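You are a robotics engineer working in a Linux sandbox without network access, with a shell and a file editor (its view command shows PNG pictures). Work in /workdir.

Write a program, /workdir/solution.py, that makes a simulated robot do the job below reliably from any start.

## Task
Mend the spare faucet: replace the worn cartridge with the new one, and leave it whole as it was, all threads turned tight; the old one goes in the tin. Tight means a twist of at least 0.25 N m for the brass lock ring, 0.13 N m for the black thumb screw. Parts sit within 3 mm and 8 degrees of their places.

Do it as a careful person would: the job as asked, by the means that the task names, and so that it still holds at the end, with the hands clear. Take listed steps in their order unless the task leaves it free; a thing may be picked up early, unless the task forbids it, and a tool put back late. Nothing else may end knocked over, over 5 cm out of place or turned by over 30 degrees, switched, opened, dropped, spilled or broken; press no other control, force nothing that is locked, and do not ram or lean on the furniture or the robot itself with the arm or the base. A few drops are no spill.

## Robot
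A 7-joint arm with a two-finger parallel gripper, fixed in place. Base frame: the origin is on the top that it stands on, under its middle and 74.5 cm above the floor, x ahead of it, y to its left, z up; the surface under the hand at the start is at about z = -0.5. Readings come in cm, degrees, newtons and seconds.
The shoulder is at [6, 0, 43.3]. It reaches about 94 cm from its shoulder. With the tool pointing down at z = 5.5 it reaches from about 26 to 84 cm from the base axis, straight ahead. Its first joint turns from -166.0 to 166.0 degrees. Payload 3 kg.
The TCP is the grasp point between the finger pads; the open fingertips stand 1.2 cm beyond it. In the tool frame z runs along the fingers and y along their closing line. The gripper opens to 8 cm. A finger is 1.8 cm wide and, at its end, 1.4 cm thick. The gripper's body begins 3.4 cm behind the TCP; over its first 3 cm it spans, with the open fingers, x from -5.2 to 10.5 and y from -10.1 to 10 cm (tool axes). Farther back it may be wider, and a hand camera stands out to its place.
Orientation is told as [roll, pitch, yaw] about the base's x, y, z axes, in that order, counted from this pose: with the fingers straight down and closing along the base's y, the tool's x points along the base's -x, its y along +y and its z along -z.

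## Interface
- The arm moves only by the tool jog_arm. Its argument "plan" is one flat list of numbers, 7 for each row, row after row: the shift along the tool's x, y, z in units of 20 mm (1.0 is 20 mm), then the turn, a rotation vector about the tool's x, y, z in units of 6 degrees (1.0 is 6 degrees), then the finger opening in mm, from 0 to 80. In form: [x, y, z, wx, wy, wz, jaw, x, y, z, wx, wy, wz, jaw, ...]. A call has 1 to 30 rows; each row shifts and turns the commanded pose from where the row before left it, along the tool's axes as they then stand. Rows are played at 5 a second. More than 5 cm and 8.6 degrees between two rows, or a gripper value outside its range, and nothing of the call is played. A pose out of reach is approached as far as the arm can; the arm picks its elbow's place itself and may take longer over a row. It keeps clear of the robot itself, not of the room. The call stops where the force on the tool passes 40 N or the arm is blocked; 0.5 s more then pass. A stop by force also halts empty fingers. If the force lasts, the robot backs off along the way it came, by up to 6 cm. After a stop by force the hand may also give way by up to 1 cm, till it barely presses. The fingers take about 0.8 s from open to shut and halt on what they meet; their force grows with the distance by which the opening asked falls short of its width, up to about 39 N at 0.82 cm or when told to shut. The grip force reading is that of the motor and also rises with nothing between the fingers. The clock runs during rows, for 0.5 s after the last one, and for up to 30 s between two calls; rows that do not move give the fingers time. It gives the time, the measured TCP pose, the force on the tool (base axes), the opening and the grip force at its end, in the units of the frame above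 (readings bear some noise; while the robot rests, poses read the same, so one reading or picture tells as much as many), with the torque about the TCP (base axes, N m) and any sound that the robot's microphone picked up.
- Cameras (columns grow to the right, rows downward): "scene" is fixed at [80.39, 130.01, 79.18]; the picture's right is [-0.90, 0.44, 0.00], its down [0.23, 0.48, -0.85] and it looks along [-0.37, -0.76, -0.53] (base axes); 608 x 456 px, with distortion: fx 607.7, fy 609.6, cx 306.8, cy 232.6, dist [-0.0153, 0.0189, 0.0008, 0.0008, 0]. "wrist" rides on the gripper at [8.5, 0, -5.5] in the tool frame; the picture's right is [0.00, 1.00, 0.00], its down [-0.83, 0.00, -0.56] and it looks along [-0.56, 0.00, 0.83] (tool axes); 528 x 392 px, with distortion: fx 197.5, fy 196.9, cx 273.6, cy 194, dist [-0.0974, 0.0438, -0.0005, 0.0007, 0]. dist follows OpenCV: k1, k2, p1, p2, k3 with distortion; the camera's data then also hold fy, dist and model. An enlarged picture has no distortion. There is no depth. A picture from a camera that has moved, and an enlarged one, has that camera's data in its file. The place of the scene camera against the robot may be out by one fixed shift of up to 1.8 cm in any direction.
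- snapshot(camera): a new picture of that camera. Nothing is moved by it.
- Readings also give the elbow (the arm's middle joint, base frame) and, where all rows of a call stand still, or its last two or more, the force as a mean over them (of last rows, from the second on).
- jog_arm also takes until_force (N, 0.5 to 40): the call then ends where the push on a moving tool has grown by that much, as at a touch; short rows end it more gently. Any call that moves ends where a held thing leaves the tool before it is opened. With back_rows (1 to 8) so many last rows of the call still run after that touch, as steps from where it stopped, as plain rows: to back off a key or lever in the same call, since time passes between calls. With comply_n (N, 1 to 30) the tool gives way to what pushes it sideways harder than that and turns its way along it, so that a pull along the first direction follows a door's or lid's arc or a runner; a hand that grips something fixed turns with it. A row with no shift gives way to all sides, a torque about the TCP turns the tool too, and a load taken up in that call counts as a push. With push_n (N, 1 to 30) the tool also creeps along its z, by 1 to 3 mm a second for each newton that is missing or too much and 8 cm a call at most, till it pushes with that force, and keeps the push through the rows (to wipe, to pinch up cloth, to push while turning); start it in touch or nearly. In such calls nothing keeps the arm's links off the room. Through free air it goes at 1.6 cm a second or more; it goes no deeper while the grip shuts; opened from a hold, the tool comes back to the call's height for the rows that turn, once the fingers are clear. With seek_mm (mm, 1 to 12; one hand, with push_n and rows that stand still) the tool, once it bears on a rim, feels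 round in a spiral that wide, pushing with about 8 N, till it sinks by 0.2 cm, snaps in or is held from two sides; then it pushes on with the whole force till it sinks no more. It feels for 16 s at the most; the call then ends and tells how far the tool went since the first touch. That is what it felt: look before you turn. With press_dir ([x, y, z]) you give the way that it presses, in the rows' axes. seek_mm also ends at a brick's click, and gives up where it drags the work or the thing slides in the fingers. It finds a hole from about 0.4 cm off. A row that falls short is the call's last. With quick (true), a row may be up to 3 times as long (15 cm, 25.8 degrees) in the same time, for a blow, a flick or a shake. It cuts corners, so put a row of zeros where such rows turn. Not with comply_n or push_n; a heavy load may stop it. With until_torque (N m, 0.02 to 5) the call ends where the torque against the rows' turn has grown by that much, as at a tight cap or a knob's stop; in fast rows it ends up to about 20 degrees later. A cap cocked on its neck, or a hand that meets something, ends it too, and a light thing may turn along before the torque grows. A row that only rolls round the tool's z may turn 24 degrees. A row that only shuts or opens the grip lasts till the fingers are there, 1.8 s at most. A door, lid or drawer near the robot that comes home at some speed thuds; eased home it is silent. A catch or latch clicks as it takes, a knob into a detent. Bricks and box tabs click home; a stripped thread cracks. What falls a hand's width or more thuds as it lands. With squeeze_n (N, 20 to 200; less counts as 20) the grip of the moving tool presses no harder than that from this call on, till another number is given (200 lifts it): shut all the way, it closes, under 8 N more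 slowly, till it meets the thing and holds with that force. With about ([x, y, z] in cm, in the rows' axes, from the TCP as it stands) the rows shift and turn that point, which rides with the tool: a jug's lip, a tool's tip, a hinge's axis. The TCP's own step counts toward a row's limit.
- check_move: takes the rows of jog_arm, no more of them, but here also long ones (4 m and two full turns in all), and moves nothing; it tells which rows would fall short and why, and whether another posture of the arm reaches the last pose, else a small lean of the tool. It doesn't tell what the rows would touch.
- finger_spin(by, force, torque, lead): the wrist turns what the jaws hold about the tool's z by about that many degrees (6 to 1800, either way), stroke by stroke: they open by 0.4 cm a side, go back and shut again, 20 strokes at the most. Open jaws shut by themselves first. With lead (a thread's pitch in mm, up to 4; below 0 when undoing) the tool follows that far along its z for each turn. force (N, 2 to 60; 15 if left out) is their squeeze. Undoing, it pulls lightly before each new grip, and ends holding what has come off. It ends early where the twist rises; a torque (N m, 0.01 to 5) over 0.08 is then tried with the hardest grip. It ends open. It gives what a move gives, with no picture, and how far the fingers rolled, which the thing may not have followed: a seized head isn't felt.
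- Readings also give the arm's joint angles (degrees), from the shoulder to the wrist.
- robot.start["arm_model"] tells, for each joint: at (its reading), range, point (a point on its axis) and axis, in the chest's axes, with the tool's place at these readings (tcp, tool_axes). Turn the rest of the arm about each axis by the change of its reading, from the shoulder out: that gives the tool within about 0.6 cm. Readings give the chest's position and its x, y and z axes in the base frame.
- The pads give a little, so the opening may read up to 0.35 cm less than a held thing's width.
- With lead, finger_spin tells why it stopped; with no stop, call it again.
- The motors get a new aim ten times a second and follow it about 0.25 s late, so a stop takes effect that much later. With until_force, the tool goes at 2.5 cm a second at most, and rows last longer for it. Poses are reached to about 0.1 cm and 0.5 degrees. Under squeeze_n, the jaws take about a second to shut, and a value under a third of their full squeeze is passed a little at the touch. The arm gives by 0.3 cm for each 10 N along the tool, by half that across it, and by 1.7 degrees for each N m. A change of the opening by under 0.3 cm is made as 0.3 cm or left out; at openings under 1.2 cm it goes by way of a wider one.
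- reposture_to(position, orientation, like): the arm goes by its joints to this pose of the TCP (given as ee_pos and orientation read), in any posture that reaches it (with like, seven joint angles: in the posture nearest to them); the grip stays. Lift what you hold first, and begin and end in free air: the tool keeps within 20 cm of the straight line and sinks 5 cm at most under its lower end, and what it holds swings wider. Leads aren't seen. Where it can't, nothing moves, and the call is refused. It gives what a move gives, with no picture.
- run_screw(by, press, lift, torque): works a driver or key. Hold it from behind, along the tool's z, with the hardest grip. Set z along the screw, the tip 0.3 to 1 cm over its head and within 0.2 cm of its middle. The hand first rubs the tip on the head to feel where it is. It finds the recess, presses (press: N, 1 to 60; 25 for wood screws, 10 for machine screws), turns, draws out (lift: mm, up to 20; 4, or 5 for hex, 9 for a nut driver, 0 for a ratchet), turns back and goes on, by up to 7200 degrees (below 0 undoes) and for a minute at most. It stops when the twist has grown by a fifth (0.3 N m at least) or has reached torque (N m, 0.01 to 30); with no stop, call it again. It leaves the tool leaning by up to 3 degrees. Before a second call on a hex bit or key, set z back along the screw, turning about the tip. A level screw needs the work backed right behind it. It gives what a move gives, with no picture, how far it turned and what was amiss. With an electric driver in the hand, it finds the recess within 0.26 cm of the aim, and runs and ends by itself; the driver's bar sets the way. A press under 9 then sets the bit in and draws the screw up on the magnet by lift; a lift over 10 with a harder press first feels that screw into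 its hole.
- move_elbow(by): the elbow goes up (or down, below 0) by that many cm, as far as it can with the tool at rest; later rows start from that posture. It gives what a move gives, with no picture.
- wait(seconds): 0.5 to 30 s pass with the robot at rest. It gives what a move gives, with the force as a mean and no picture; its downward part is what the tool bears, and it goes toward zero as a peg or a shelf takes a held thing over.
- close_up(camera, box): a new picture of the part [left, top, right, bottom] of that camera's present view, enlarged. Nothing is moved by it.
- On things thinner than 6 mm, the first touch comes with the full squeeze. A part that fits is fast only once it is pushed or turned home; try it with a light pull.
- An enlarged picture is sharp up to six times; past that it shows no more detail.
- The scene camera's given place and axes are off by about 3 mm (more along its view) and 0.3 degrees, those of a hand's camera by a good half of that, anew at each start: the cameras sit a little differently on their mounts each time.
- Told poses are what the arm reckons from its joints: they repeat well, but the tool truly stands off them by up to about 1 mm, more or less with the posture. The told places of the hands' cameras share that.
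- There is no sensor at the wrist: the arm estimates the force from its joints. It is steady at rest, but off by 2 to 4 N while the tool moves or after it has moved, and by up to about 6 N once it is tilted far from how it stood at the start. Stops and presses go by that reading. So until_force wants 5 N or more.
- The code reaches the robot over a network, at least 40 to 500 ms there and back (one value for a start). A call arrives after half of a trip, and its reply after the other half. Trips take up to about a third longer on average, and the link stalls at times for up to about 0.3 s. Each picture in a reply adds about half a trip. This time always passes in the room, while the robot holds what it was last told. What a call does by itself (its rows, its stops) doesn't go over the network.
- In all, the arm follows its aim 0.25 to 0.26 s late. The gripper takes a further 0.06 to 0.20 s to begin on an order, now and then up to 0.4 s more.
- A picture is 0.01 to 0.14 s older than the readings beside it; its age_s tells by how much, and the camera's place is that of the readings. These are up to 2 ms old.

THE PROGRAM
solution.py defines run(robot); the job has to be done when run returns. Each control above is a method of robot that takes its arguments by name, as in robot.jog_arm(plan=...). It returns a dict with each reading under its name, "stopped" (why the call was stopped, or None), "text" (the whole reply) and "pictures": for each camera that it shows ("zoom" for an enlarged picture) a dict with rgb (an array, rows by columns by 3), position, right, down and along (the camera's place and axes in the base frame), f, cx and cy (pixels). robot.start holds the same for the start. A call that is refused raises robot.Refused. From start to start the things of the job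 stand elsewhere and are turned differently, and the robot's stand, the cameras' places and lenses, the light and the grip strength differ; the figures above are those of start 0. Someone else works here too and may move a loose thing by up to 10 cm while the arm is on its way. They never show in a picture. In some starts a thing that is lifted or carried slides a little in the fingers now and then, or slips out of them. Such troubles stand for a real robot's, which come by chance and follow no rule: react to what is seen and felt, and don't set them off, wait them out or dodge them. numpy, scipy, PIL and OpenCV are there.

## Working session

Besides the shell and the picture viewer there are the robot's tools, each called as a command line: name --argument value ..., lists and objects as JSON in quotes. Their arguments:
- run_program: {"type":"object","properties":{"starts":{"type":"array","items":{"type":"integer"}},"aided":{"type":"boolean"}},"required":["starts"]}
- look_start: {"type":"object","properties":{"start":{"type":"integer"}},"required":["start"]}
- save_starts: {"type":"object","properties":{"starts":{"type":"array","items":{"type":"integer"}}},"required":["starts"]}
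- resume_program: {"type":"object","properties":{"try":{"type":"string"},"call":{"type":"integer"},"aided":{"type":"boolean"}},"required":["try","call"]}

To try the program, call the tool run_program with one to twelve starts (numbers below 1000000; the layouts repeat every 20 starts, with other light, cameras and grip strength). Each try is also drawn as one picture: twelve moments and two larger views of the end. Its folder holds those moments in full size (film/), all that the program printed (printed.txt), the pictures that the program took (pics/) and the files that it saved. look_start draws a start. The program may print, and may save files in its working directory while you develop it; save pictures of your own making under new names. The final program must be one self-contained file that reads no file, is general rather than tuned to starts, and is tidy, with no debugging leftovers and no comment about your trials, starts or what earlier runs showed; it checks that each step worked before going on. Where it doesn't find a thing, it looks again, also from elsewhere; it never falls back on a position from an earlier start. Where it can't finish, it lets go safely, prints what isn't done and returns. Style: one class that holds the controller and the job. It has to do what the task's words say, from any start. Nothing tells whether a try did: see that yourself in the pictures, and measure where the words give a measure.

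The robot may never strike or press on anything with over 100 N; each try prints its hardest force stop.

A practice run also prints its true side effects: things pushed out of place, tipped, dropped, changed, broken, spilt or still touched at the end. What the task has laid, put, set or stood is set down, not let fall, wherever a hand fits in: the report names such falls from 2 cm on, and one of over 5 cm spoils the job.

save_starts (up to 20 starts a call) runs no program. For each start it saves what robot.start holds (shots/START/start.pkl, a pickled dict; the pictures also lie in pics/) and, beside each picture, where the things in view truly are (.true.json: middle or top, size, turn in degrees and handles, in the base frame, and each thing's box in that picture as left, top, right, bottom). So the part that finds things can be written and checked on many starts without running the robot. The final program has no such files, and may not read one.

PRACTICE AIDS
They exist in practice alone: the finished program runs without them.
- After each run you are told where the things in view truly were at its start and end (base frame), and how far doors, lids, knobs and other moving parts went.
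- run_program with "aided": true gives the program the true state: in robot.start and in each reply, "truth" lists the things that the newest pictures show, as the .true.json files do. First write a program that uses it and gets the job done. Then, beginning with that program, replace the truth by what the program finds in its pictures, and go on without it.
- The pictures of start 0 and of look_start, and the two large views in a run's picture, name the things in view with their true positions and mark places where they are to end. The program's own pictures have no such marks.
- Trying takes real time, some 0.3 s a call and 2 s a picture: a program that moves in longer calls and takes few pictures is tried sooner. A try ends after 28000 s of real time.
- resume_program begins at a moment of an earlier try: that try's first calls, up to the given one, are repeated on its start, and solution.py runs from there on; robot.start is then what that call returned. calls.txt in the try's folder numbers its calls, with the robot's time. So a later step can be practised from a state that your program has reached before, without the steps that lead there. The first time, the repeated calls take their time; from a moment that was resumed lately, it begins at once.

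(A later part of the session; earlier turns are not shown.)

```bash
cd /workdir; sed -n 420,800p dev/main.py
```

```text
    strength = edge_strength(slopes, across[:, None])
    weights = strength * (strength == ndimage.maximum_filter1d(strength, 5)) * np.exp(-0.5 * (steps / spread) ** 2)
    return weights ** 3 @ steps / ((weights ** 3).sum(1) + 1e-9), weights.max(1)


def rough_match(view, poses, marks, blur):
    """Quick scores of many poses of a shape, whose edges may be off by some pixels."""
    kinds = marks[:, 12].astype(int)
    across = trace(view, poses[0], marks)[1]
    ways = np.round(np.arctan2(across[:, 1], across[:, 0]) * 8 / np.pi).astype(int) % 8
    rows, columns, within = pixel_indices(view, apply(inv(view.camera) @ poses, marks[:, :3]))

    def mean(values, chosen):
        return np.where(within, values, 0.4)[:, chosen].sum(1) / max(chosen.sum(), 1)

    edges = mean(np.exp(-0.5 * (view.distances[ways, rows, columns] / blur) ** 2), kinds <= OUTLINE)
    return edges * (0.3 + 0.7 * mean(view.colours[kinds, rows, columns], kinds > OUTLINE))


def match(view, solids, pose):
    """How well, from 0 to 1, the edges and colours of a view agree with a shape at a pose."""
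    marks = visible(view, solids, pose)
    kinds = marks[:, 12].astype(int)
    pixels, across, within = trace(view, pose, marks)
    edge, face = within & (kinds <= OUTLINE), within & (kinds > OUTLINE)
    if edge.sum() < 15 or not face.any() or within.mean() < 0.5:
        return 0.0
    columns, rows = pixels[face].round().astype(int).T
    weights = nearest_edges(view, pixels[edge], across[edge], 1.5)[1]
    exposure = min(1.4 * len(marks) / len(facing(view, solids, pose)), 1)
    return exposure * weights.sum() / (len(weights) + 5) * (0.3 + 0.7 * view.colours[kinds[face], rows, columns].mean())


def polish(sights, place, found, slack, spreads):
    """Improve the parameters of the pose place(view, parameters) by drawing marks onto edges in some views."""
    for spread in spreads:
        rows, gaps = [np.diag(1 / slack)], [-found / slack]
        for view, marks in sights:
            pixels, across, within = trace(view, place(view, found), marks)
            edge = within & (marks[:, 12] <= OUTLINE)
            if edge.any():
                offsets, weights = nearest_edges(view, pixels[edge], across[edge], spread)
                weights = np.sqrt(weights) / (1.5 * spread)
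                poses = inv(view.camera) @ [place(view, found + step) for step in 1e-4 * np.eye(len(slack))]
                motion = project(view, apply(poses, marks[edge, :3])) - pixels[edge]
                rows.append(((motion * across[edge]).sum(-1) * 1e4 * weights).T)
                gaps.append(offsets * weights)
        found = found + np.linalg.lstsq(np.vstack(rows), np.concatenate(gaps), rcond=None)[0]
    return found


def shortlist(views, solids, guesses, scatter, pivot, blur):
    """Of many random poses near some guesses, those that roughly fit best: score, pivot, nudge and the rest."""
    draws = np.random.default_rng(0).uniform(-1, 1, (min(4000, 100000 // len(guesses)), 6)) * scatter
    draws[0] = 0
    nudges = np.array([nudge(draw) for draw in draws])
    found = []
    for guess in guesses:
        outer = shift(*apply(guess, skin(solids)).mean(0)) if pivot is None else pivot
        inner = inv(outer) @ guess
        scores = sum(rough_match(view, outer @ nudges @ inner, facing(view, solids, guess, 1500 // blur), blur)
                     for view in views)
        found += [(scores[i], outer, draws[i], inner) for i in np.argsort(-scores)[:23 // len(guesses) + 1]]
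    return sorted(found, key=lambda entry: -entry[0])


def locate(views, solids, guesses, scatter, pivot=None):
    """The best score and pose of a shape near some guesses; the worst of several views counts half.

    scatter tells how far it may be shifted along and turned about the axes of the pivot; without a
    pivot, these are the base's axes through the shape's middle.
    """
    scatter = slack = np.maximum(scatter, 1e-3)
    for count, blur in ((24, 10), (10, 5)) if len(guesses) > 1 else ():
        best = shortlist(views, solids, guesses, scatter, pivot, blur)[:count]
        guesses, scatter = [outer @ nudge(by) @ inner for _, outer, by, inner in best], 0.45 * scatter
    found = shortlist(views, solids, guesses, scatter, pivot, 3)
    for count, spreads in ((24, (5, 4, 3, 2, 1.5)), (3, (2, 1.5, 1.5, 1.5))):
        best, found = sorted(found, key=lambda entry: -entry[0])[:count], []
        for _, outer, by, inner in best:
            sights = [(view, visible(view, solids, outer @ nudge(by) @ inner)) for view in views]
            by = polish(sights, lambda _, by: outer @ nudge(by) @ inner, by, slack / 2, spreads)
            scores = sorted(match(view, solids, outer @ nudge(by) @ inner) for view in views)
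            found.append((np.mean(scores + scores[1:]), outer, by, inner))
    score, outer, by, inner = max(found, key=lambda entry: entry[0])
    return score, outer @ nudge(by) @ inner


def locate_loose(views, name, solids, guesses, scatter):
    """The same for a part that may lie any way: upright if that fits as well, a round one with its y axis level."""
    score, pose = locate(views, solids, guesses, scatter)
    middle = shift(*skin(solids).mean(0))
    upright = shift(*(pose @ middle)[:3, 3]) @ turn(z=heading(pose)) @ inv(middle)
    rival = locate(views, solids, [upright], [0.5, 0.5, 1, 0, 0, 10])
    if tilt(pose) > 30 and name != 'lever':
        pose = pose @ turn(z=np.degrees(np.arctan2(-pose[2, 1], -pose[2, 0])))
    return rival if rival[0] > 0.94 * score else (score, pose)


def chart(view, height):
    """For each colour, a map of the grid at some height: 1 where the view shows it, -1 another, 0 nothing."""
    points = np.insert(GRID.reshape(-1, 2), 2, height, 1)
    rows, columns, shown = pixel_indices(view, apply(inv(view.camera), points))
    shown[shown] = ~hidden(points[shown], view.camera[:3, 3], view.screens)
    return (shown * (2 * view.colours[:, rows, columns] - 1)).reshape(-1, *GRID.shape[:2])


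def cell(pose):
    """The row and column of the grid under a pose."""
    return tuple(np.int32((pose[:2, 3] - GRID[0, 0]) / (GRID[1, 1] - GRID[0, 0]))[::-1])


def patches(mask):
    """The grid points of each connected patch of a map, largest first, without specks and threads."""
    labels, count = ndimage.label(ndimage.binary_opening(mask, np.ones((2, 2))))
    return sorted((GRID[labels == label + 1] for label in range(count)), key=len, reverse=True)


def rectangle(points, height):
    """The pose, with x along the short side, and the half sizes of the least rectangle round some points."""
    centre, sizes, angle = cv2.minAreaRect(np.float32(points))
    return shift(*centre, height) @ turn(z=angle + 90 * (sizes[0] > sizes[1])), np.sort(sizes) / 2


def inside(points, frame, half_sizes):
    """Which level points lie in a rectangle."""
    return (abs((points - frame[:2, 3]) @ frame[:2, :2]) < half_sizes).all(-1)


class FaucetMender:
    """The arm's controller, its knowledge of where things are, and the job."""

    def __init__(self, robot):
        self.robot = robot
        self.troubles = RuntimeError, LookupError, robot.Refused
        self.setbacks, self.dice = 0, np.random.default_rng(0)
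        self.state = self.tool = None
        self.read(robot.start)
        self.aim, self.opening = self.tool, 8.0
        self.lens = robot.start['pictures']['wrist']
        self.mount, self.mount_error = inv(self.tool) @ camera_pose(self.lens), np.eye(4)
        self.view, self.tints = None, []
        self.floor, self.scale, self.solids = 0.4, 1.0, faucet_solids(1.0)
        self.furniture = list(STAND)
        self.board, self.board_size, self.tin_size = np.eye(4), np.full(2, np.inf), np.zeros(2)
        # Each thing's carrier and its pose on that; chains of carriers end in 'room', 'hand' or 'lost'.
        self.places = {name: (part.carrier, shift(z=part.seat)) for name, part in PARTS.items()}
        self.places.update({name: ('lost', np.eye(4)) for name in ('faucet', 'tin', 'new')})
        self.threaded = set(THREADS)

    # ------------------------------------------------------------ where things are

    def chain(self, name):
        """A thing and all that carry it."""
        return [name, *self.chain(self.places[name][0])] if name in self.places else [name]

    def pose(self, name):
        if name not in self.places:
            return self.tool if name == 'hand' else np.eye(4)
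        carrier, relative = self.places[name]
        return self.pose(carrier) @ relative

    def note(self, name, carrier, pose=None):
        self.places[name] = carrier, inv(self.pose(carrier)) @ (self.pose(name) if pose is None else pose)

    def held(self):
        return next((name for name, (carrier, _) in self.places.items() if carrier == 'hand'), None)

    def seat(self, name):
        return self.pose(PARTS[name].carrier) @ shift(z=PARTS[name].seat * self.scale)

    def height(self, name):
        """How far a part stands above its seat."""
        return self.pose(name)[2, 3] - self.seat(name)[2, 3]

    def shape(self, name, without=()):
        """The solids of a thing and of what it carries, in its own frame."""
        solids = list(self.solids.get(name, []))
        for load, (carrier, relative) in self.places.items():
            if carrier == name and load not in without:
                solids += moved(self.shape(load, without), relative)
        return solids

    def on_board(self, points, margin=0.0):
        return inside(points, self.board, self.board_size - margin)

    def in_tin(self, point):
        return inside(point, self.pose('tin'), self.tin_size - 1)

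    def lies_in_tin(self, name):
        return self.in_tin(apply(self.pose(name), skin(self.solids[name])).mean(0)[:2])

    def fence(self, name):
        """Keep out of where the leaflet may be: it leans back from behind the board, and behind a thing lying there."""
        rear = apply(inv(self.board) @ self.pose(name), skin(self.solids[name]))[:, 0].min()
        foot = self.board @ shift(np.clip(rear, *-self.board_size[0] - [10, 1.8]))
        self.furniture = STAND + moved([box(-10, 0, -40, 40, -5, 32)], foot @ turn(y=-29))

    # ------------------------------------------------------------ moving

    def read(self, reply):
        self.state = reply
        self.tool = shift(*reply['ee_pos'])
        self.tool[:3, :3] = Rotation.from_euler('xyz', reply['orientation'], degrees=True).as_matrix()
        self.tool = self.tool @ FINGERS_DOWN

    def rows(self, poses):
        steps = [inv(start) @ goal for start, goal in zip([self.aim, *poses], poses)]
        return [float(value) for step in steps for value in (*step[:3, 3] / 2, *rotvec(step) / 6, 10 * self.opening)]

    def play(self, poses, **options):
        """Lead the commanded pose through some poses; False where a touch or twist ends the move early."""
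        for first in range(0, len(poses), 30):
            chunk = poses[first:first + 30]
            self.read(self.robot.jog_arm(plan=self.rows(chunk), **options))
            reason = self.state['stopped'] or ('out of reach' if 'out of reach' in self.state['text'] else '')
            if "row's line" in reason:
                way = unit((chunk[-1] - self.aim)[:3, 3])
                self.aim = shift(*way * (way @ (self.tool - self.aim)[:3, 3])) @ self.aim
                return False
            self.aim = self.tool if reason or 'seek_mm' in options else chunk[-1]
            if self.held() and ('left the tool' in reason or self.state['width'] < 0.15):
                self.note(self.held(), 'lost')
                raise RuntimeError('a part slipped out of the fingers')
            if 'torque grew' in reason or 'passed its limit' in reason and 'until_force' in options:
                return False
            if reason and 'seek_mm' not in options:
                raise RuntimeError(reason)
        return True

    def go(self, goal, speed=10.0, force=None):
        return self.play(between(self.aim, goal, speed / 5), **({'until_force': force} if force else {}))

    def steer(self, goal, speed, force):
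        """Go to a goal, making up for how far the tool now stands off its commanded pose."""
        return self.go(goal @ inv(self.tool) @ self.aim, speed, force)

    def rise(self, by, speed=8.0, force=None):
        return self.go(shift(z=by) @ self.aim, speed, force)

    def roll(self, angle, speed=75.0, **options):
        """Turn about the tool's axis; positive is clockwise from above."""
        count = int(np.ceil(5 * abs(angle) / speed))
        return self.play([self.aim @ turn(z=angle * (i + 1) / count) for i in range(count)], **options)

    def fingers(self, opening, squeeze=200):
        self.opening = min(opening, 8.0)
        self.play([self.aim], squeeze_n=squeeze)

    def headroom(self, points):
        """The least height of some points over the board, the tin's floor or the bench."""
        ground = TIN_FLOOR * self.in_tin(points[:, :2]) - BOARD_THICKNESS * ~self.on_board(points[:, :2], -0.5)
        return (points[:, 2] - self.floor - ground).min()

    def clearance(self, poses, target=None):
        """The hand's least gap to anything, at each pose; the fingers and their load may touch the target."""
        fingers = finger_solids(self.opening or self.state['width'] + PLAY)
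        loads = [solid.marks[:, :3] for solid in self.shape('hand')]
        front = fingers + [box(*np.c_[load.min(0), load.max(0)].ravel()) for load in loads]
        hand, palm, tips = skin(PALM + front, 4), skin(PALM, 3), skin(fingers)
        things = [(skin(solids, 5), side) for solids, side in
                  ((self.shape('room'), PALM), (self.shape('room', [target]), front)) if solids]
        return np.array([min(distance(apply(pose, hand), self.furniture),
                             self.headroom(apply(pose, palm)), 3 * self.headroom(apply(pose, tips)) + 0.5,
                             *(distance(apply(inv(pose), thing), side) for thing, side in things)) for pose in poses])

    def roomiest(self, poses, target):
        """The first of some tool poses that has ample room, or else the one with the most."""
        return poses[self.clearance(poses, target).clip(max=1).argmax()]

    def reachable(self, stops):
        poses = []
        for start, goal in zip([self.aim, *stops], stops):
            poses += between(start, goal, 30, 60)
        return 'fall short' not in self.robot.check_move(plan=self.rows(poses))['text']

    def route(self, goal, then):
        """The lowest clear way up, across and down to a goal, if the arm can follow it and go on from there."""
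        ends = self.clearance([self.aim, goal]) - 0.2
        needs = min(1.0, ends[0]), min(1.8, *ends), min(1.0, ends[1])
        lowest = max(self.aim[2, 3], goal[2, 3])
        if max(self.aim[2, 2], goal[2, 2]) > -0.96:  # low and near the base, a change of lean turns the wrist over
            lowest = max(lowest, 55 - max(31, min(radius(self.aim), radius(goal))))
        refusals = 0
        for height, slant in product(np.arange(lowest, max(lowest + 1, 30), 2), (0, 0.5, 1)):
            stops = [within_reach(shift(*np.r_[slant * end[:2, 2] / end[2, 2], 1] * (height - end[2, 3])) @ end)
                     for end in (self.aim, goal)] + [goal]
            if all(self.clearance(between(start, end, 1.5)).min() > need
                   for start, end, need in zip([self.aim, *stops], stops, needs)):
                if self.reachable([*stops, *then]):
                    return stops
                refusals += 1
                if refusals == 4:
                    break
        return None

    def reposture(self, pose, like):
        orientation = Rotation.from_matrix((pose @ FINGERS_DOWN)[:3, :3]).as_euler('xyz', degrees=True)
        with suppress(self.robot.Refused):
            self.read(self.robot.reposture_to(position=pose[:3, 3].tolist(), orientation=orientation.tolist(),
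                                              like=[float(angle) for angle in like]))
            self.aim = pose

    def centre_elbow(self):
        """Bring the elbow back where it has wandered sideways, in steps so small that the tool hardly stirs."""
        before = np.inf
        while 18 < abs(self.state['joint angles'][2]) < before - 2 and self.clearance([self.aim])[0] > 1:
            joints = self.state['joint angles']
            before = abs(joints[2])
            self.reposture(self.aim, joints + np.clip(joints[2], -20, 20) * np.array([1, 0, -1, 0, 0, 0, 0]))

    def travel(self, goal, then=()):
        """Go through free air to a goal; False, without a move, where there is no way."""
        stops = self.route(goal, then)
        if stops is None:
            return False
        self.play([*between(self.aim, stops[0], 2.5), stops[0], *between(*stops[:2], 2.5)])
        self.centre_elbow()
        if not self.go(goal, 2.5, 10):
            raise RuntimeError('something is in the way')
        drift = inv(self.aim) @ self.tool
        self.aim = self.aim @ nudge(0.25 * np.r_[drift[:3, 3], rotvec(drift)])
        return True

    def approach(self, goals, costs, lift, target=None):
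        """Hover over the best of some tool poses that is clear and within reach; tell which it is."""
        costs = costs + self.dice.uniform(0, self.setbacks, len(goals)) + [strain(goal) for goal in goals]
        usable = [i for i in np.argsort(costs)[:500] if costs[i] < np.inf]
        gaps = dict(zip(usable, self.clearance([goals[i] for i in usable], target)))
        for i in sorted((i for i in usable if gaps[i] > 0.3), key=lambda i: costs[i] + 3 * max(0, 1.6 - gaps[i]))[:16]:
            hovers = [shift(z=lift) @ goals[i]] + ([] if self.held() else [goals[i] @ shift(z=-lift)])
            if self.travel(self.roomiest(hovers, target), [shift(z=-0.5) @ goals[i]]):
                return i
        raise LookupError('no clear way within reach')

    # ------------------------------------------------------------ looking

    def look(self, points=None, margin=0.0, sought=None):
        """Take a new wrist view, enlarged round some points or whole; the grey palm in it gives the light's tint."""
        size = np.array(self.lens['rgb'].shape[1::-1])
        middle = half = size / 2
        if points is not None:
            seen = apply(inv(self.tool @ self.mount), points)
            depths = np.maximum(seen[:, 2:], 3)
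            rays = np.clip(seen[:, :2] / depths, -1.6, 1.6)
            bend = np.polyval([*self.lens['dist'][1::-1], 1], (rays ** 2).sum(1, keepdims=True))
            pixels = rays * bend * self.lens['f'] + [self.lens['cx'], self.lens['cy']]
            border = margin * self.lens['f'] / depths
            low, high = np.clip([(pixels - border).min(0), (pixels + border).max(0)], 0, size)
            half = size / 2 * max(*(high - low) / size, 1 / 6)
            middle = np.clip((low + high) / 2, half, size - half)
        frame = [int(round(value)) for value in (*middle - half, *middle + half)]
        picture = self.robot.close_up(camera='wrist', box=frame)['pictures']['zoom']
        if points is None:
            self.tints.append(tint_of(picture['rgb'][-15:]))
        hand = moved(PALM_IN_VIEW + finger_solids(self.state['width']) + self.shape('hand', [sought]), self.tool)
        self.view = study(picture, self.mount_error, np.median(self.tints, 0),
                          hand + self.shape('room', [sought, 'tin']) + self.furniture)
        return self.view

    def look_for(self, name, guesses, scatter):
        return self.look(apply(np.array(guesses), skin(self.shape(name), 5)).reshape(-1, 3), 1 + scatter[0], name)

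    def see(self, name, scatter, guesses=None):
        """Look for a thing near its known pose or some guesses; note its pose if it is there."""
        guesses, carrier = guesses or [self.pose(name)], self.places[name][0]
        score, pose = locate([self.look_for(name, guesses, scatter)], self.shape(name), guesses, scatter,
                             self.tool if carrier == 'hand' else None)
        if score > FAIR_MATCH:
            self.note(name, 'room' if carrier == 'lost' else carrier, pose)
        return score > FAIR_MATCH

    def see_standing(self, name):
        """Look for a thing that should stand or lie where it was."""
        return self.see(name, [1.2, 1.2, 0.02, 0, 0, {'ring': 0, 'dome': 0, 'faucet': 12}.get(name, 25)])

    def see_held(self):
        """Measure how the held part sits in the fingers, where it may have slid."""
        name = self.held()
        spin = 12 if name == 'lever' else 1
        return self.see(name, [0.4, 0.05, 0.5, 1, 7, spin]) or self.see(name, [0.8, 0.1, 1, 2, 25, 2 * spin])
```

```bash
cd /workdir; sed -n 800,1100p dev/main.py
```

```text
        return self.see(name, [0.4, 0.05, 0.5, 1, 7, spin]) or self.see(name, [0.8, 0.1, 1, 2, 25, 2 * spin])

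    def lookouts(self, name):
        """Places to look down on: where a thing was last, then the rest of the board."""
        return [self.pose(name), *(self.board @ shift(y=side * self.board_size[1]) for side in (0, 1, -1))]

    def circle(self, place):
        """Bring the camera to three sides in turn, over the point of the board that is nearest to a place."""
        local = np.clip((inv(self.board) @ place)[:2, 3], 9 - self.board_size, self.board_size - 9)
        for wrist in sorted((-115, 0, 115), reverse=bool(wrist_turn(self.aim) > 0)):
            yield self.travel(over(within_radii(self.board @ shift(*local), 38, 70), 27, wrist))

    def oddities(self):
        """A map: -1 where a new view shows the board, the bench, the faucet's plate or the tin, 1 anything else."""
        maps = chart(self.look(), self.floor + 1.5)
        usual = ((maps[GREEN] > 0) | ndimage.binary_dilation(maps[RED] > 0, np.ones((3, 3)))
                 | (maps[BLACK] > 0) & inside(GRID, self.pose('faucet'), 6.5)
                 | (maps[EVEN] > 0) & ~self.on_board(GRID, 2))
        return abs(maps[GREEN]) * np.where(usual, -1, 1)

    def hunches(self, name, was_loose):
        """Where a part may be, as carrier, guesses and scatter: where it lay, over its seat, or at an odd patch."""
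        part, solids = PARTS[name], self.solids[name]
        if was_loose:
            yield 'room', [self.pose(name)], [1.5, 1.5, 0.3, 5, 5, 25]
        if 'room' in self.chain(part.carrier):
            perches = [self.seat(name) @ shift(z=height + 1) @ attitude @ shift(z=-1) for attitude in attitudes(name)
                       for height in np.arange(0.5, part.clear, 1.5) if tilt(attitude) < 65]
            yield part.carrier, perches, [0.8, 0.8, 0.9, 16, 16, 16]
        rests = [resting(solids, attitude) for attitude in attitudes(name)]
        for lookout in self.lookouts(name):
            odd = ndimage.binary_closing(sum(self.oddities() for _ in self.circle(lookout)) > 0, np.ones((3, 3)))
            sites = [rectangle(patch, self.floor + 0.2) for patch in patches(odd) if 5 < len(patch) < 400]
            sites = [site for site in sites if self.on_board(site[0][:2, 3], -15) and 22 < radius(site[0]) < 82]
            sites.sort(key=lambda site: spacing(site[0], lookout) - 40 * self.on_board(site[0][:2, 3]))
            for site, half_sizes in sites[:5]:
                span = max(1.5, abs(half_sizes[1] - np.ptp(skin(solids), axis=0).max() / 2))
                yield 'room', site @ rests, [span, span, 1.1, 16, 16, 16]

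    def search(self, name):
        """Find a part however it lies, by close views from three sides."""
        was_loose, bore_screw = self.places[name][0] == 'room', self.places['screw'][0] == name
        self.note(name, 'lost')
        if bore_screw:
            self.note('screw', 'lost')
        finds = []
        for carrier, guesses, scatter in self.hunches(name, was_loose):
            views = [self.look_for(name, guesses, scatter) for _ in self.circle(np.mean(guesses, 0))]
            score, pose = locate_loose(views, name, self.solids[name], guesses, scatter)
            if carrier == 'room' or apply(inv(self.seat(name)) @ pose, skin(self.solids[name][:1]))[:, 2].min() > -0.5:
                finds.append((score, pose, carrier))
                if score > SURE_MATCH:
                    break
        score, pose, carrier = max(finds, key=lambda find: find[0], default=(0, None, None))
        if score < GOOD_MATCH:
            raise RuntimeError(f'the {name} part is nowhere to be seen')
        gap = self.headroom(apply(pose, skin(self.solids[name])))
        self.note(name, carrier, shift(z=-gap) @ pose if gap < 0.6 else pose)
        if bore_screw:
            with suppress(RuntimeError):
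                self.search('screw')

    def see_faucet(self):
        """Find the faucet at a large black patch on the board, which is its plate."""
        plates = patches(self.on_board(GRID, 1.2) & (chart(self.look(), self.floor + 1)[BLACK] > 0))
        scatter = [4, 4, 0.7 if 'lost' in self.chain('faucet') else 0.02, 0, 0, 16]
        turns = [turn(z=yaw) for yaw in range(0, 360, 30)]
        return any(self.see('faucet', scatter, list(shift(*plate.mean(0), self.floor) @ turns)) for plate in plates[:2])

    def see_tin(self):
        """Find the tin as the large red patch on the board."""
        view = self.look()
        rim, foot = (chart(view, self.floor + height)[RED] for height in (TIN_RIM, TIN_FLOOR))
        for patch in patches((rim > 0) & (foot >= 0) & self.on_board(GRID, -6))[:1]:
            frame, half_sizes = rectangle(patch, self.floor)
            if 3.2 < half_sizes[0] and half_sizes[1] < 8:
                x, y = self.tin_size = half_sizes
                self.solids['tin'] = [box(-x, x, -y, y, 0, TIN_RIM)]
                self.note('tin', 'room', frame)
                return True
        return False

    def find(self, name):
        """Find anything anew, looking from one place after another."""
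        if name in PARTS:
            return self.search(name)
        glance = self.see_tin if name == 'tin' else self.see_faucet
        if not any(glance() for lookout in self.lookouts(name) for _ in self.circle(lookout)):
            raise RuntimeError(f'the {name} is nowhere to be seen')

    def first_views(self):
        """The scene camera's view, then the wrist camera's as the hand turns on the spot."""
        picture = self.robot.snapshot(camera='scene')['pictures']['scene']
        paleness = picture['rgb'].min(-1)
        yield study(picture, np.eye(4), tint_of(picture['rgb'][paleness >= np.percentile(paleness, 70)]), [])
        for wrist in (-45, -135, 45, 135):
            self.centre_elbow()
            self.go(over(self.aim, 0, wrist))
            yield self.look()

    def find_board(self):
        """Find the green board, go to it level, as there may be shelves overhead, and chart it from above."""
        for view in self.first_views():
            found = patches(chart(view, self.floor)[GREEN] > 0)
            if found and len(found[0]) > 1500:
                break
        else:
            raise RuntimeError('the board is nowhere to be seen')
        middle = within_radii(shift(*found[0].mean(0)), 42, 65)
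        self.go(over(middle, max(self.aim[2, 3], 33), -90))
        votes = 0
        for wrist in (-135, -45, 45, 135):
            self.centre_elbow()
            self.go(over(middle, 38, wrist))
            votes += chart(self.look(), self.floor)[GREEN]
        self.board, self.board_size = rectangle((patches(votes > 0) or found)[0], self.floor)

    def calibrate(self):
        """Measure the faucet's pose and size, and the camera's error on its mount, from views all round."""
        sights, rows, eyes = [], [], []
        for height, wrist in ((28, 60), (20, 125), (20, 40), (20, -45), (20, -130), (28, -120)):
            if not (self.travel(over(self.pose('faucet'), self.floor + height - self.pose('faucet')[2, 3], wrist))
                    and self.see('faucet', [1, 1, 1, 0.3, 0.3, 4])):
                raise RuntimeError('the faucet is not where it was')
            sights.append((self.view, visible(self.view, self.shape('faucet'), self.pose('faucet'))))
            eyes.append(self.view.camera[:3, 3])
            rows.append(np.c_[np.eye(3), -self.tool[:3, :2], eyes[-1] - self.pose('faucet')[:3, 3]])
        *position, x, y, scale = np.linalg.lstsq(np.vstack(rows), np.concatenate(eyes), rcond=None)[0]
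        rough = shift(*position) @ turn(z=heading(self.pose('faucet')))

        def mount_error(by):
            return inv(self.mount) @ shift(*by[6:8]) @ self.mount @ turn(*by[8:11])

        def place(view, by):
            return view.camera @ inv(view.camera @ mount_error(by)) @ rough @ nudge(by) @ scaling(scale + by[11])

        slack = np.array([1, 1, 1, 0.1, 0.1, 3, 0.3, 0.3, 0.3, 0.3, 0.3, 0.05])
        by = polish(sights, place, np.r_[np.zeros(6), x, y, np.zeros(4)], slack, (5, 4, 3, 2, 2) + (1.5,) * 6)
        if min(match(view, self.shape('faucet'), place(view, by)) for view, _ in sights) < FAIR_MATCH:
            raise RuntimeError('the views of the faucet disagree')
        self.mount_error = self.mount_error @ mount_error(by)
        self.settle(rough[2, 3] + by[2], self.scale * (scale + by[11]))
        self.note('faucet', 'room', rough @ shift(*by[:3]) @ turn(z=by[5]))
        # Views cannot tell the faucet's height from the camera's own; a touch on the lever does.
        offset = self.press('lever')
        self.mount_error = inv(self.mount) @ shift(z=-offset) @ self.mount @ self.mount_error
        self.settle(self.floor + offset, self.scale)

    def settle(self, floor, scale):
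        """Adopt a new height of the board and a new size of the parts."""
        if abs(floor - self.floor) > 2 or abs(scale - 1) > 0.15:
            raise RuntimeError('the measures of the faucet disagree')
        for name, (carrier, relative) in self.places.items():
            relative[2, 3] += PARTS[name].seat * (scale - self.scale) if carrier in self.places else floor - self.floor
        self.floor = self.board[2, 3] = floor
        self.scale = scale
        self.solids.update(faucet_solids(scale))

    def survey(self):
        self.find_board()
        for name in ('faucet', 'tin', 'new'):
            self.note(name, 'lost', self.board)
        self.find('faucet')
        if (inv(self.board) @ self.pose('faucet'))[0, 0] < 0:
            self.board = self.board @ turn(z=180)
        self.fence('faucet')
        self.calibrate()
        self.find('tin')
        self.find('new')
        # With the lever's height known by touch, a touch on the board settles the size of things.
        spots, costs = self.free_spots([[0, 0, 0]])
        offset = self.touch(spots @ shift(z=TIP) @ FINGERS_DOWN, costs, 8)
        self.settle(self.floor + offset, self.scale - offset / (PARTS['lever'].seat + PARTS['lever'].top))

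    # ------------------------------------------------------------ handling

    def recover(self, name):
        """Find a part, or what carries it, if that is lost."""
        if 'lost' in self.chain(name):
            self.find(self.chain(name)[-2])

    def reach(self, name, goals, costs, lift):
        """Hover over one of some tool poses, given in a thing's frame, and make sure that it is there; tell which."""
        found_again = False
        for _ in range(5):
            base, expected = self.chain(name)[-2], self.pose(name)
            chosen = self.approach([expected @ goal for goal in goals], costs, lift, base)
            if not (self.see_standing(base) or found_again):
                self.find(base)
                found_again = spacing(expected, self.pose(name)) < 0.6
            elif spacing(expected, self.pose(name)) < 0.6 and norm(rotvec(inv(expected) @ self.pose(name))) < 12:
                return chosen
        raise RuntimeError(f'the {name} part cannot be made out from nearby')

    def grip(self, goal, width, squeeze=200):
        """Bring the open fingers round a part of some width and close them on it."""
        if spacing(self.aim, goal) < 1:
            self.go(shift(z=max(self.aim[2, 3] - goal[2, 3], 0)) @ goal)
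        if not self.go(goal, 2.5, 8) and self.tool[2, 3] > goal[2, 3] + 0.3:
            raise RuntimeError('the fingers met something on their way to a part')
        self.fingers(0, squeeze)
        if abs(self.state['width'] - width) > (0.25 if goal[2, 2] < -0.9 else 0.45):
            raise RuntimeError('the fingers missed a part')

    def let_go(self):
        self.fingers(self.state['width'] + PLAY)

    def back_off(self, by, speed, target=None):
        """Move up, straight or along the fingers, whichever leaves more room."""
        self.go(self.roomiest([shift(z=by) @ self.aim, self.aim @ shift(z=-by)], target), speed)

    def draw_out(self):
        """Move sideways from under whatever overhangs the hand or its load."""
        for length, yaw in [(0, 0), *product((3, 6, 9), range(0, 360, 30))]:
            out = shift(*length * turn(z=yaw)[:3, 0]) @ self.aim
            legs = (self.clearance(between(*leg, 1.0)) for leg in ((self.aim, out), (out, shift(z=10) @ out)))
            if all(gaps.min() > min(gaps[0] - 0.2, 1) for gaps in legs):
                return self.go(out, 2.5, 10)
        return False

    def release(self, carrier, pose):
        """Ease the push on the held part, let go of it and lift the hand away."""
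        name = self.held()
        self.note(name, carrier, pose)
        self.rise(self.tool[2, 3] - self.aim[2, 3])
        self.let_go()
        self.back_off(4.5, 8, self.chain(name)[-2])

    def touch(self, goals, costs, force):
        """Push down with the fingertips at the best of some tool poses; tell how far above it they stop."""
        goal = goals[self.approach(goals, costs, 4.5, 'faucet')]
        if self.steer(shift(z=1.2) @ goal, 2.5, 8):
            self.steer(shift(z=-1.8) @ goal, min(0.8, 10 / force), force)
        height = self.tool[2, 3] - goal[2, 3]
        self.go(shift(z=max(height, 0) + 4.5) @ goal)
        return height

    def press(self, name, wrist=0):
        """Press on a fitted part; tell how far above its seat it stands."""
        part = PARTS[name]
        goals = [self.seat(name) @ turn(z=yaw) @ shift(z=part.top * self.scale + TIP) @ FINGERS_DOWN
                 for yaw in range(0, 360, part.grips)]
        self.fingers(part.straddle * self.scale)
        return self.touch(goals, [abs(wrist_turn(goal) - wrist) / 10 for goal in goals], part.push)

    def pull(self, height):
        """Lift the held part to a height above its seat; False where it sticks or the faucet hangs on it."""
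        return self.rise(max(height - self.height(self.held()), 0), 1.5, 32) and self.state['contact_force'][2] > -9

    def pick(self, name, goals, costs, width):
        """Grip a part with the best of some grasps and lift it clear; False where none can be reached."""
        self.fingers(width + PLAY)
        try:
            chosen = self.reach(name, goals, costs, 5 if 'faucet' in self.chain(name) else 3.5)
        except LookupError:
            return False
        carrier, pose, fitted = self.places[name][0], self.pose(name), 'faucet' in self.chain(name)
        self.grip(pose @ goals[chosen], width)
        self.note(name, 'hand')
        self.places[name][1][1, 3] = inv(goals[chosen])[1, 3]
        if not fitted:
            self.back_off(1.8, 3)
            self.draw_out()
        elif not (self.rise(0.8, 0.5, 14 if name in FASTENERS else 32)
                  and self.pull(PARTS[name].entry) and self.pull(PARTS[name].clear)):
            self.go(pose @ goals[chosen], 1.0, 26)
            self.release(carrier, pose)
            self.threaded.add(FASTENERS.get(name, name))
            raise RuntimeError(f'the {name} part does not come off')
        if self.chain('screw')[1] == name:
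            self.note('screw', name, self.seat('screw'))
        self.see_held()
        return True

    def shove(self, name):
        """Push a loose part that the fingers cannot get round toward the open."""
        if self.places[name][0] != 'room' or self.lies_in_tin(name):
            raise LookupError(f'the hand cannot get at the {name} part')
        self.fingers(0.1)
        points = apply(self.pose(name), skin(self.solids[name]))
        others, length = self.shape('room', [name]) + self.furniture, self.dice.uniform(3, 9)
        strokes, costs = [], []
        for way in (turn(z=yaw) for yaw in range(0, 360, 20)):
            steps = way @ [shift(x) for x in np.linspace(0, length, 4)] @ inv(way)
            track = apply(steps[1:], points)
            merit = (6 * min(*distance(track, others), 1) + 2 * distance(track[-1] + [0, 0, 5], others)
                     + 20 * self.on_board(track[-1, :, :2], 1).mean())
            x, y, z = apply(inv(way), points).T
            lanes = y.mean(), y.min() + 0.5, y.max() - 0.5
            for lane, spin, lean in product(lanes, range(0, 360, 45), (0, 25, -25, 45, -45)):
                met = abs(y - lane) < 1.4
                level = z[met].max() - 0.8
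                start = way @ shift(x[met & (z > level)].min() - 2, lane, level) @ turn(z=spin) @ turn(y=lean)
                strokes.append(steps @ start @ shift(z=TIP) @ FINGERS_DOWN)
                costs.append(abs(lane - y.mean()) + abs(lean) / 10 + strain(strokes[-1][-1]) - merit)
        strokes = np.array(strokes)
        blocked = np.min([self.clearance(strokes[:, i], name) for i in (1, 2, 3)], 0) < 0.3
        stroke = strokes[self.approach(strokes[:, 0], np.where(blocked, np.inf, costs), 2.5)]
        if self.go(stroke[0], 2.0, 8):
            self.go(stroke[-1], 1.5, 8)
        self.back_off(3, 3, name)
```

```bash
cd /workdir; sed -n 1100,1370p dev/main.py; cat /tmp/bash_jobs.1000/c373014cfcbc/rc; cat /tmp/bash_jobs.1000/c373014cfcbc/stdout; nproc
```

```text
        self.back_off(3, 3, name)
        self.find(name)

    def take(self, name):
        """Get a part into a grip from its top, first freeing it and righting it on the board if need be."""
        for other in PARTS if self.setbacks > 1 else ():
            if other == name or self.places[other][0] == 'room' and spacing(self.pose(other), self.pose(name)) < 12:
                self.find(other)
        for _ in range(7):
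            self.fence(name)
            if FASTENERS.get(name) in self.threaded:
                self.unscrew(FASTENERS[name])
            from_top = self.pick(name, *top_grasps(name, self.scale))
            if from_top and (name == 'screw' or tilt(FINGERS_DOWN @ self.places[name][1]) < 35):
                return
            spares = spare_grasps(name, self.scale, self.solids[name], self.pose(name))
            if from_top or any(self.pick(name, *grasps) for grasps in spares):
                self.park()
            else:
                self.shove(name)
        raise RuntimeError(f'the {name} part cannot be gripped from its top')

    def set_down(self, spots, costs, lift, target=None):
        """Set the held part on the best of some spots."""
        name = self.held()
        spot = spots[self.approach([spot @ inv(self.places[name][1]) for spot in spots], costs, lift, target)]
        self.see_held()
        if target == 'tin' and not (self.see_tin() and self.in_tin(spot[:2, 3])):
            raise RuntimeError('the tin is not where it was')
        goal = spot @ inv(self.places[name][1])
        self.go(shift(z=lift) @ goal)
        self.go(shift(z=0.6) @ goal, 2.5, 6)
        self.go(shift(z=-1.4) @ goal, 0.8, 6)
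        if self.tool[2, 3] > goal[2, 3] + 0.9:
            raise RuntimeError(f'something lies under the {name} part')
        self.release('room', shift(*(self.pose(name) - spot)[:2, 3]) @ spot)
        if tilt(spot) > 1 or not self.see_standing(name):
            self.find(name)

    def free_spots(self, extent):
        """Poses on the board with room for something that spans some points, and their costs."""
        things = skin(self.shape('room'), 9)
        tall = things[things[:, 2] > self.floor + 4.5]
        green = ndimage.uniform_filter(1.0 * chart(self.look(), self.floor)[GREEN], 12)
        wide, long = self.board_size - 3.1
        spots, costs = [], []
        for x, y, yaw in product(np.arange(wide, -wide, -2), np.arange(-long, long, 2), range(0, 360, 45)):
            spot = self.board @ shift(x, y) @ turn(z=yaw)
            points = apply(spot, np.array(extent))[:, :2]
            room, elbow_room = (norm(points[:, None] - others[:, :2], axis=-1).min() for others in (things, tall))
            if room > 3.2 and 29 < radius(spot) < 76 and self.on_board(points, 3).all():
                spots.append(spot)
                costs.append(np.interp(room, [3, 5, 7], [10, 2, 0]) + max(0, 12 - elbow_room) / 2 - green[cell(spot)]
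                             + 8 * ~self.on_board(spot[:2, 3], 5) + max(0, 4 - x) / 2
                             + max(0, abs(radius(spot) - 50) - 17) / 2 + spacing(spot, self.tool) / 20)
        return np.reshape(spots, (-1, 4, 4)), np.array(costs)

    def park(self):
        """Leave the held part on a roomy place, as upright as its grip allows, where the hand can come at its top."""
        name = self.held()
        spots, costs = self.free_spots([[x, 0, 0] for x in ((-3.3, 0.7, 4.2) if name == 'lever' else (0,))])
        way = turn(z=np.degrees(np.arctan2(*self.places[name][1][2, 1::-1])))
        lean = turn(y=48) if name in ('lever', 'screw') else turn(y=26) @ turn(z=180)
        regrasps = spots @ shift(z=2) @ way @ lean @ FINGERS_DOWN
        bother = [min(strain(goal), 50) for goal in regrasps] + 50 * (self.clearance(regrasps) < 0.6)
        for gap, angle in product((0, 0.7), TILTS[name]):
            rest = shift(z=gap) @ resting(self.solids[name], way @ turn(y=angle) @ inv(way))
            with suppress(LookupError):
                return self.set_down(spots @ rest, costs + bother * (angle >= 90), 1.5)
        raise LookupError(f'there is no place for the {name} part')

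    def insert(self, name):
        """Lower the held part onto its seat, feeling for the way in where it lands on a rim."""
        part = PARTS[name]
        seats = [shift(z=part.seat * self.scale) @ turn(z=yaw) for yaw in range(0, 360, part.seats)]
        for _ in range(3):
            goals = [seat @ inv(self.places[name][1]) for seat in seats]
            seat = seats[self.reach(part.carrier, goals, np.zeros(len(seats)), part.clear)]
            for height in (part.clear - 0.3, part.entry + 0.5):
                if not self.see_held():
                    raise RuntimeError(f'the {name} part sits askew in the fingers')
                goal = self.pose(part.carrier) @ seat @ inv(self.places[name][1])
                self.steer(shift(z=height) @ goal, 2.0, 8)
            self.steer(shift(z=part.entry + 0.25) @ goal, 0.8, 6)
            self.steer(shift(z=-0.6) @ goal, 0.8, 6)
            if self.height(name) > (part.entry - 0.15 if name == 'new' else 0.75):
                self.play([self.aim] * 3, push_n=6, seek_mm=3, press_dir=(-self.aim[2, :3]).tolist())
            if name == 'new':
                self.rise(-self.height(name) - 1, 0.4, part.push)
            if self.height(name) < 0.9:
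                return self.release(part.carrier, self.seat(name))
            self.rise(part.clear - self.height(name), 1.5, 32)
        raise RuntimeError(f'the {name} part does not go on')

    # ------------------------------------------------------------ threads

    def grip_thread(self, name, height, wrist, squeeze):
        """Swing the open fingers round a threaded part, some height above its seat, and grip it."""
        goal = over(self.seat(name), PARTS[name].tips * self.scale + TIP + height, wrist)
        self.roll(wrist_turn(self.aim) - wrist, 110)
        self.grip(goal, PARTS[name].width * self.scale, squeeze)

    def hover_thread(self, name, wrist):
        self.fingers(PARTS[name].width * self.scale + PLAY)
        goal = over(self.seat(name), PARTS[name].tips * self.scale + TIP, wrist)
        self.reach('faucet', [inv(self.pose('faucet')) @ goal @ turn(z=yaw) for yaw in (0, 120, 240)], [0, 5, 5], 5)

    def unscrew(self, name):
        """Turn a part until it lifts freely, and leave it resting on its thread."""
        thread = THREADS[name]
        self.hover_thread(name, -110)
        self.grip_thread(name, 0, -110, 200)
        self.roll(-45, 25)
        self.let_go()
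        for stroke in range(14):
            self.grip_thread(name, thread.pitch * min(stroke * 220 / 360, thread.turns), -110, 20)
            free = self.roll(-220, until_torque=RUNNING_TWIST)
            loose = (stroke > 2 or not free) and self.rise(0.6, 0.6, 7)
            if loose:
                self.rise(-0.5, 1.0)
            self.let_go()
            if loose:
                self.note(name, PARTS[name].carrier, shift(z=thread.pitch * thread.turns) @ self.seat(name))
                self.threaded.remove(name)
                return self.rise(5)
        raise RuntimeError(f'the {name} does not come undone')

    def twist(self, limit=np.inf):
        """The torque met while rolling on in small steps, which stop at a limit."""
        readings = []
        while len(readings) < 10:
            self.roll(2.5)
            readings.append(self.state['moment'][2])
            if len(readings) > 1 and min(readings[-2:]) > limit:
                return min(readings[-2:])
        return np.mean(readings[2:])

    def tighten(self, name):
        """Run a part down its thread with a light grip, then turn it with the hardest until it resists twice."""
        thread = THREADS[name]
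        self.hover_thread(name, 110)
        turns_left = thread.turns
        for _ in range(24):
            self.grip_thread(name, thread.pitch * max(turns_left, 0), 125, 20)
            self.rise(-0.15)
            free = self.roll(190, 35, until_torque=RUNNING_TWIST)
            turns_left -= (125 - wrist_turn(self.aim)) / 360
            self.let_go()
            if (turns_left < 0 or not free) and self.feels_tight(name):
                break
        else:
            raise RuntimeError(f'the {name} does not tighten')
        self.rise(5)
        self.note(name, PARTS[name].carrier, self.seat(name))
        if self.press(name) > 0.2:
            raise RuntimeError(f'the {name} binds above its seat')

    def feels_tight(self, name):
        thread = THREADS[name]
        wrist, idle = wrist_turn(self.aim), self.twist()
        for _ in range(2):
            self.grip_thread(name, 0, wrist, 200)
            twist = self.twist(idle + thread.ample) - idle
            self.let_go()
            if twist < thread.tight:
                return False
        return True

    # ------------------------------------------------------------ the job

    def remove(self, name):
        """Take a part off the faucet and stand it on the board."""
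        self.recover(name)
        if 'faucet' in self.chain(name):
            self.take(name)
            self.park()

    def discard(self, name):
        """Stand a part in the tin."""
        self.recover(name)
        if self.setbacks:
            self.find('tin')
        if not self.lies_in_tin(name):
            self.take(name)
            along = [0, *np.linspace(-1, 1, 4) * (self.tin_size[1] - 3.3)]
            spots = [self.pose('tin') @ shift(0, y, TIN_FLOOR) @ turn(z=yaw)
                     for y, yaw in product(along, range(0, 360, 45))]
            self.set_down(spots, [spacing(spot, self.pose('tin')) for spot in spots], 5, 'tin')
        if not self.lies_in_tin(name):
            raise RuntimeError(f'the {name} part is not in the tin')

    def fit(self, name):
        """Put a part on the faucet, and press it home unless it is threaded."""
        self.recover(name)
        self.take(name)
        self.insert(name)
        if name not in THREADS:
            for wrist in (0, -90, 45):
                height = self.press(name, wrist)
                if abs(height) < 0.15:
                    return
            self.note(name, PARTS[name].carrier if height > 0 else 'lost', shift(z=height) @ self.seat(name))
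            raise RuntimeError(f'the {name} part is not home')

    def fasten(self, name):
        """Fit a threaded part, unless it is felt to rest on its thread already, and tighten it."""
        self.recover(name)
        if 'faucet' in self.chain(name) and not -0.3 < self.press(name) < 0.9:
            self.note(name, 'lost')
        if 'faucet' not in self.chain(name):
            self.fit(name)
        self.tighten(name)

    def get_clear(self):
        """Put down whatever is held and lift the hand away."""
        try:
            if self.held():
                name = self.held()
                on_faucet = spacing(self.pose(name), self.pose('faucet')) < 3
                self.rise(max(PARTS[name].clear - self.height(name), 0) if on_faucet else 1.5, 1.5, 32)
                self.park()
        except self.troubles:
            if self.held():
                self.rise(self.floor - self.aim[2, 3], 2.0, 6)
                self.release('lost', self.pose(self.held()))
        self.fingers(self.state['width'] + 1.5 if self.opening == 0 else self.opening)
        self.go(within_reach(shift(z=np.clip(self.floor + 24 - self.aim[2, 3], 0, 6)) @ self.aim))
        if abs(self.state['joint angles'][4]) > 90:  # the wrist has turned over
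            aloft = over(within_radii(shift(*self.aim[:2, 3]), 34, 70), 32, 0)
            self.reposture(aloft, [easy_heading(aloft) - 45, 0, 0, 130, 0, 40, 0])

    def attempt(self, step, *arguments):
        """Try a step a few times, getting clear after each setback; tell the last setback if it never works."""
        setback = None
        for self.setbacks in range(6):
            try:
                if setback:
                    self.get_clear()
                step(*arguments)
                return None
            except self.troubles as trouble:
                setback = trouble
        return setback

    def mend(self):
        steps = [('find the faucet, the tin and the new cartridge', self.survey),
                 ('take off the thumb screw and the lever', self.remove, 'lever'),
                 ('take off the dome', self.remove, 'dome'),
                 ('take off the lock ring', self.remove, 'ring'),
                 ('put the worn cartridge in the tin', self.discard, 'worn'),
                 ('fit the new cartridge', self.fit, 'new'),
                 ('fit and tighten the lock ring', self.fasten, 'ring'),
                 ('fit the dome', self.fit, 'dome'),
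                 ('fit the lever', self.fit, 'lever'),
                 ('fit and tighten the thumb screw', self.fasten, 'screw')]
        setback = None
        while steps and not (setback := self.attempt(*steps[0][1:])):
            del steps[0]
        self.attempt(self.get_clear)
        print(f'Not done ({setback}): ' + '; '.join(step[0] for step in steps) if steps else 'The faucet is mended.')


def run(robot):
    FaucetMender(robot).mend()
124
575 409
2
```

```bash
cd /workdir; cp dev/main.py solution.py; cp dev/main.py dev/main_055.py; python3 -c "import solution" && python3 -m pyflakes solution.py 2>&1 | head; grep -n "open(\|np.load\|pickle\|truth" solution.py
```

```text
python3.13: No module named pyflakes
```

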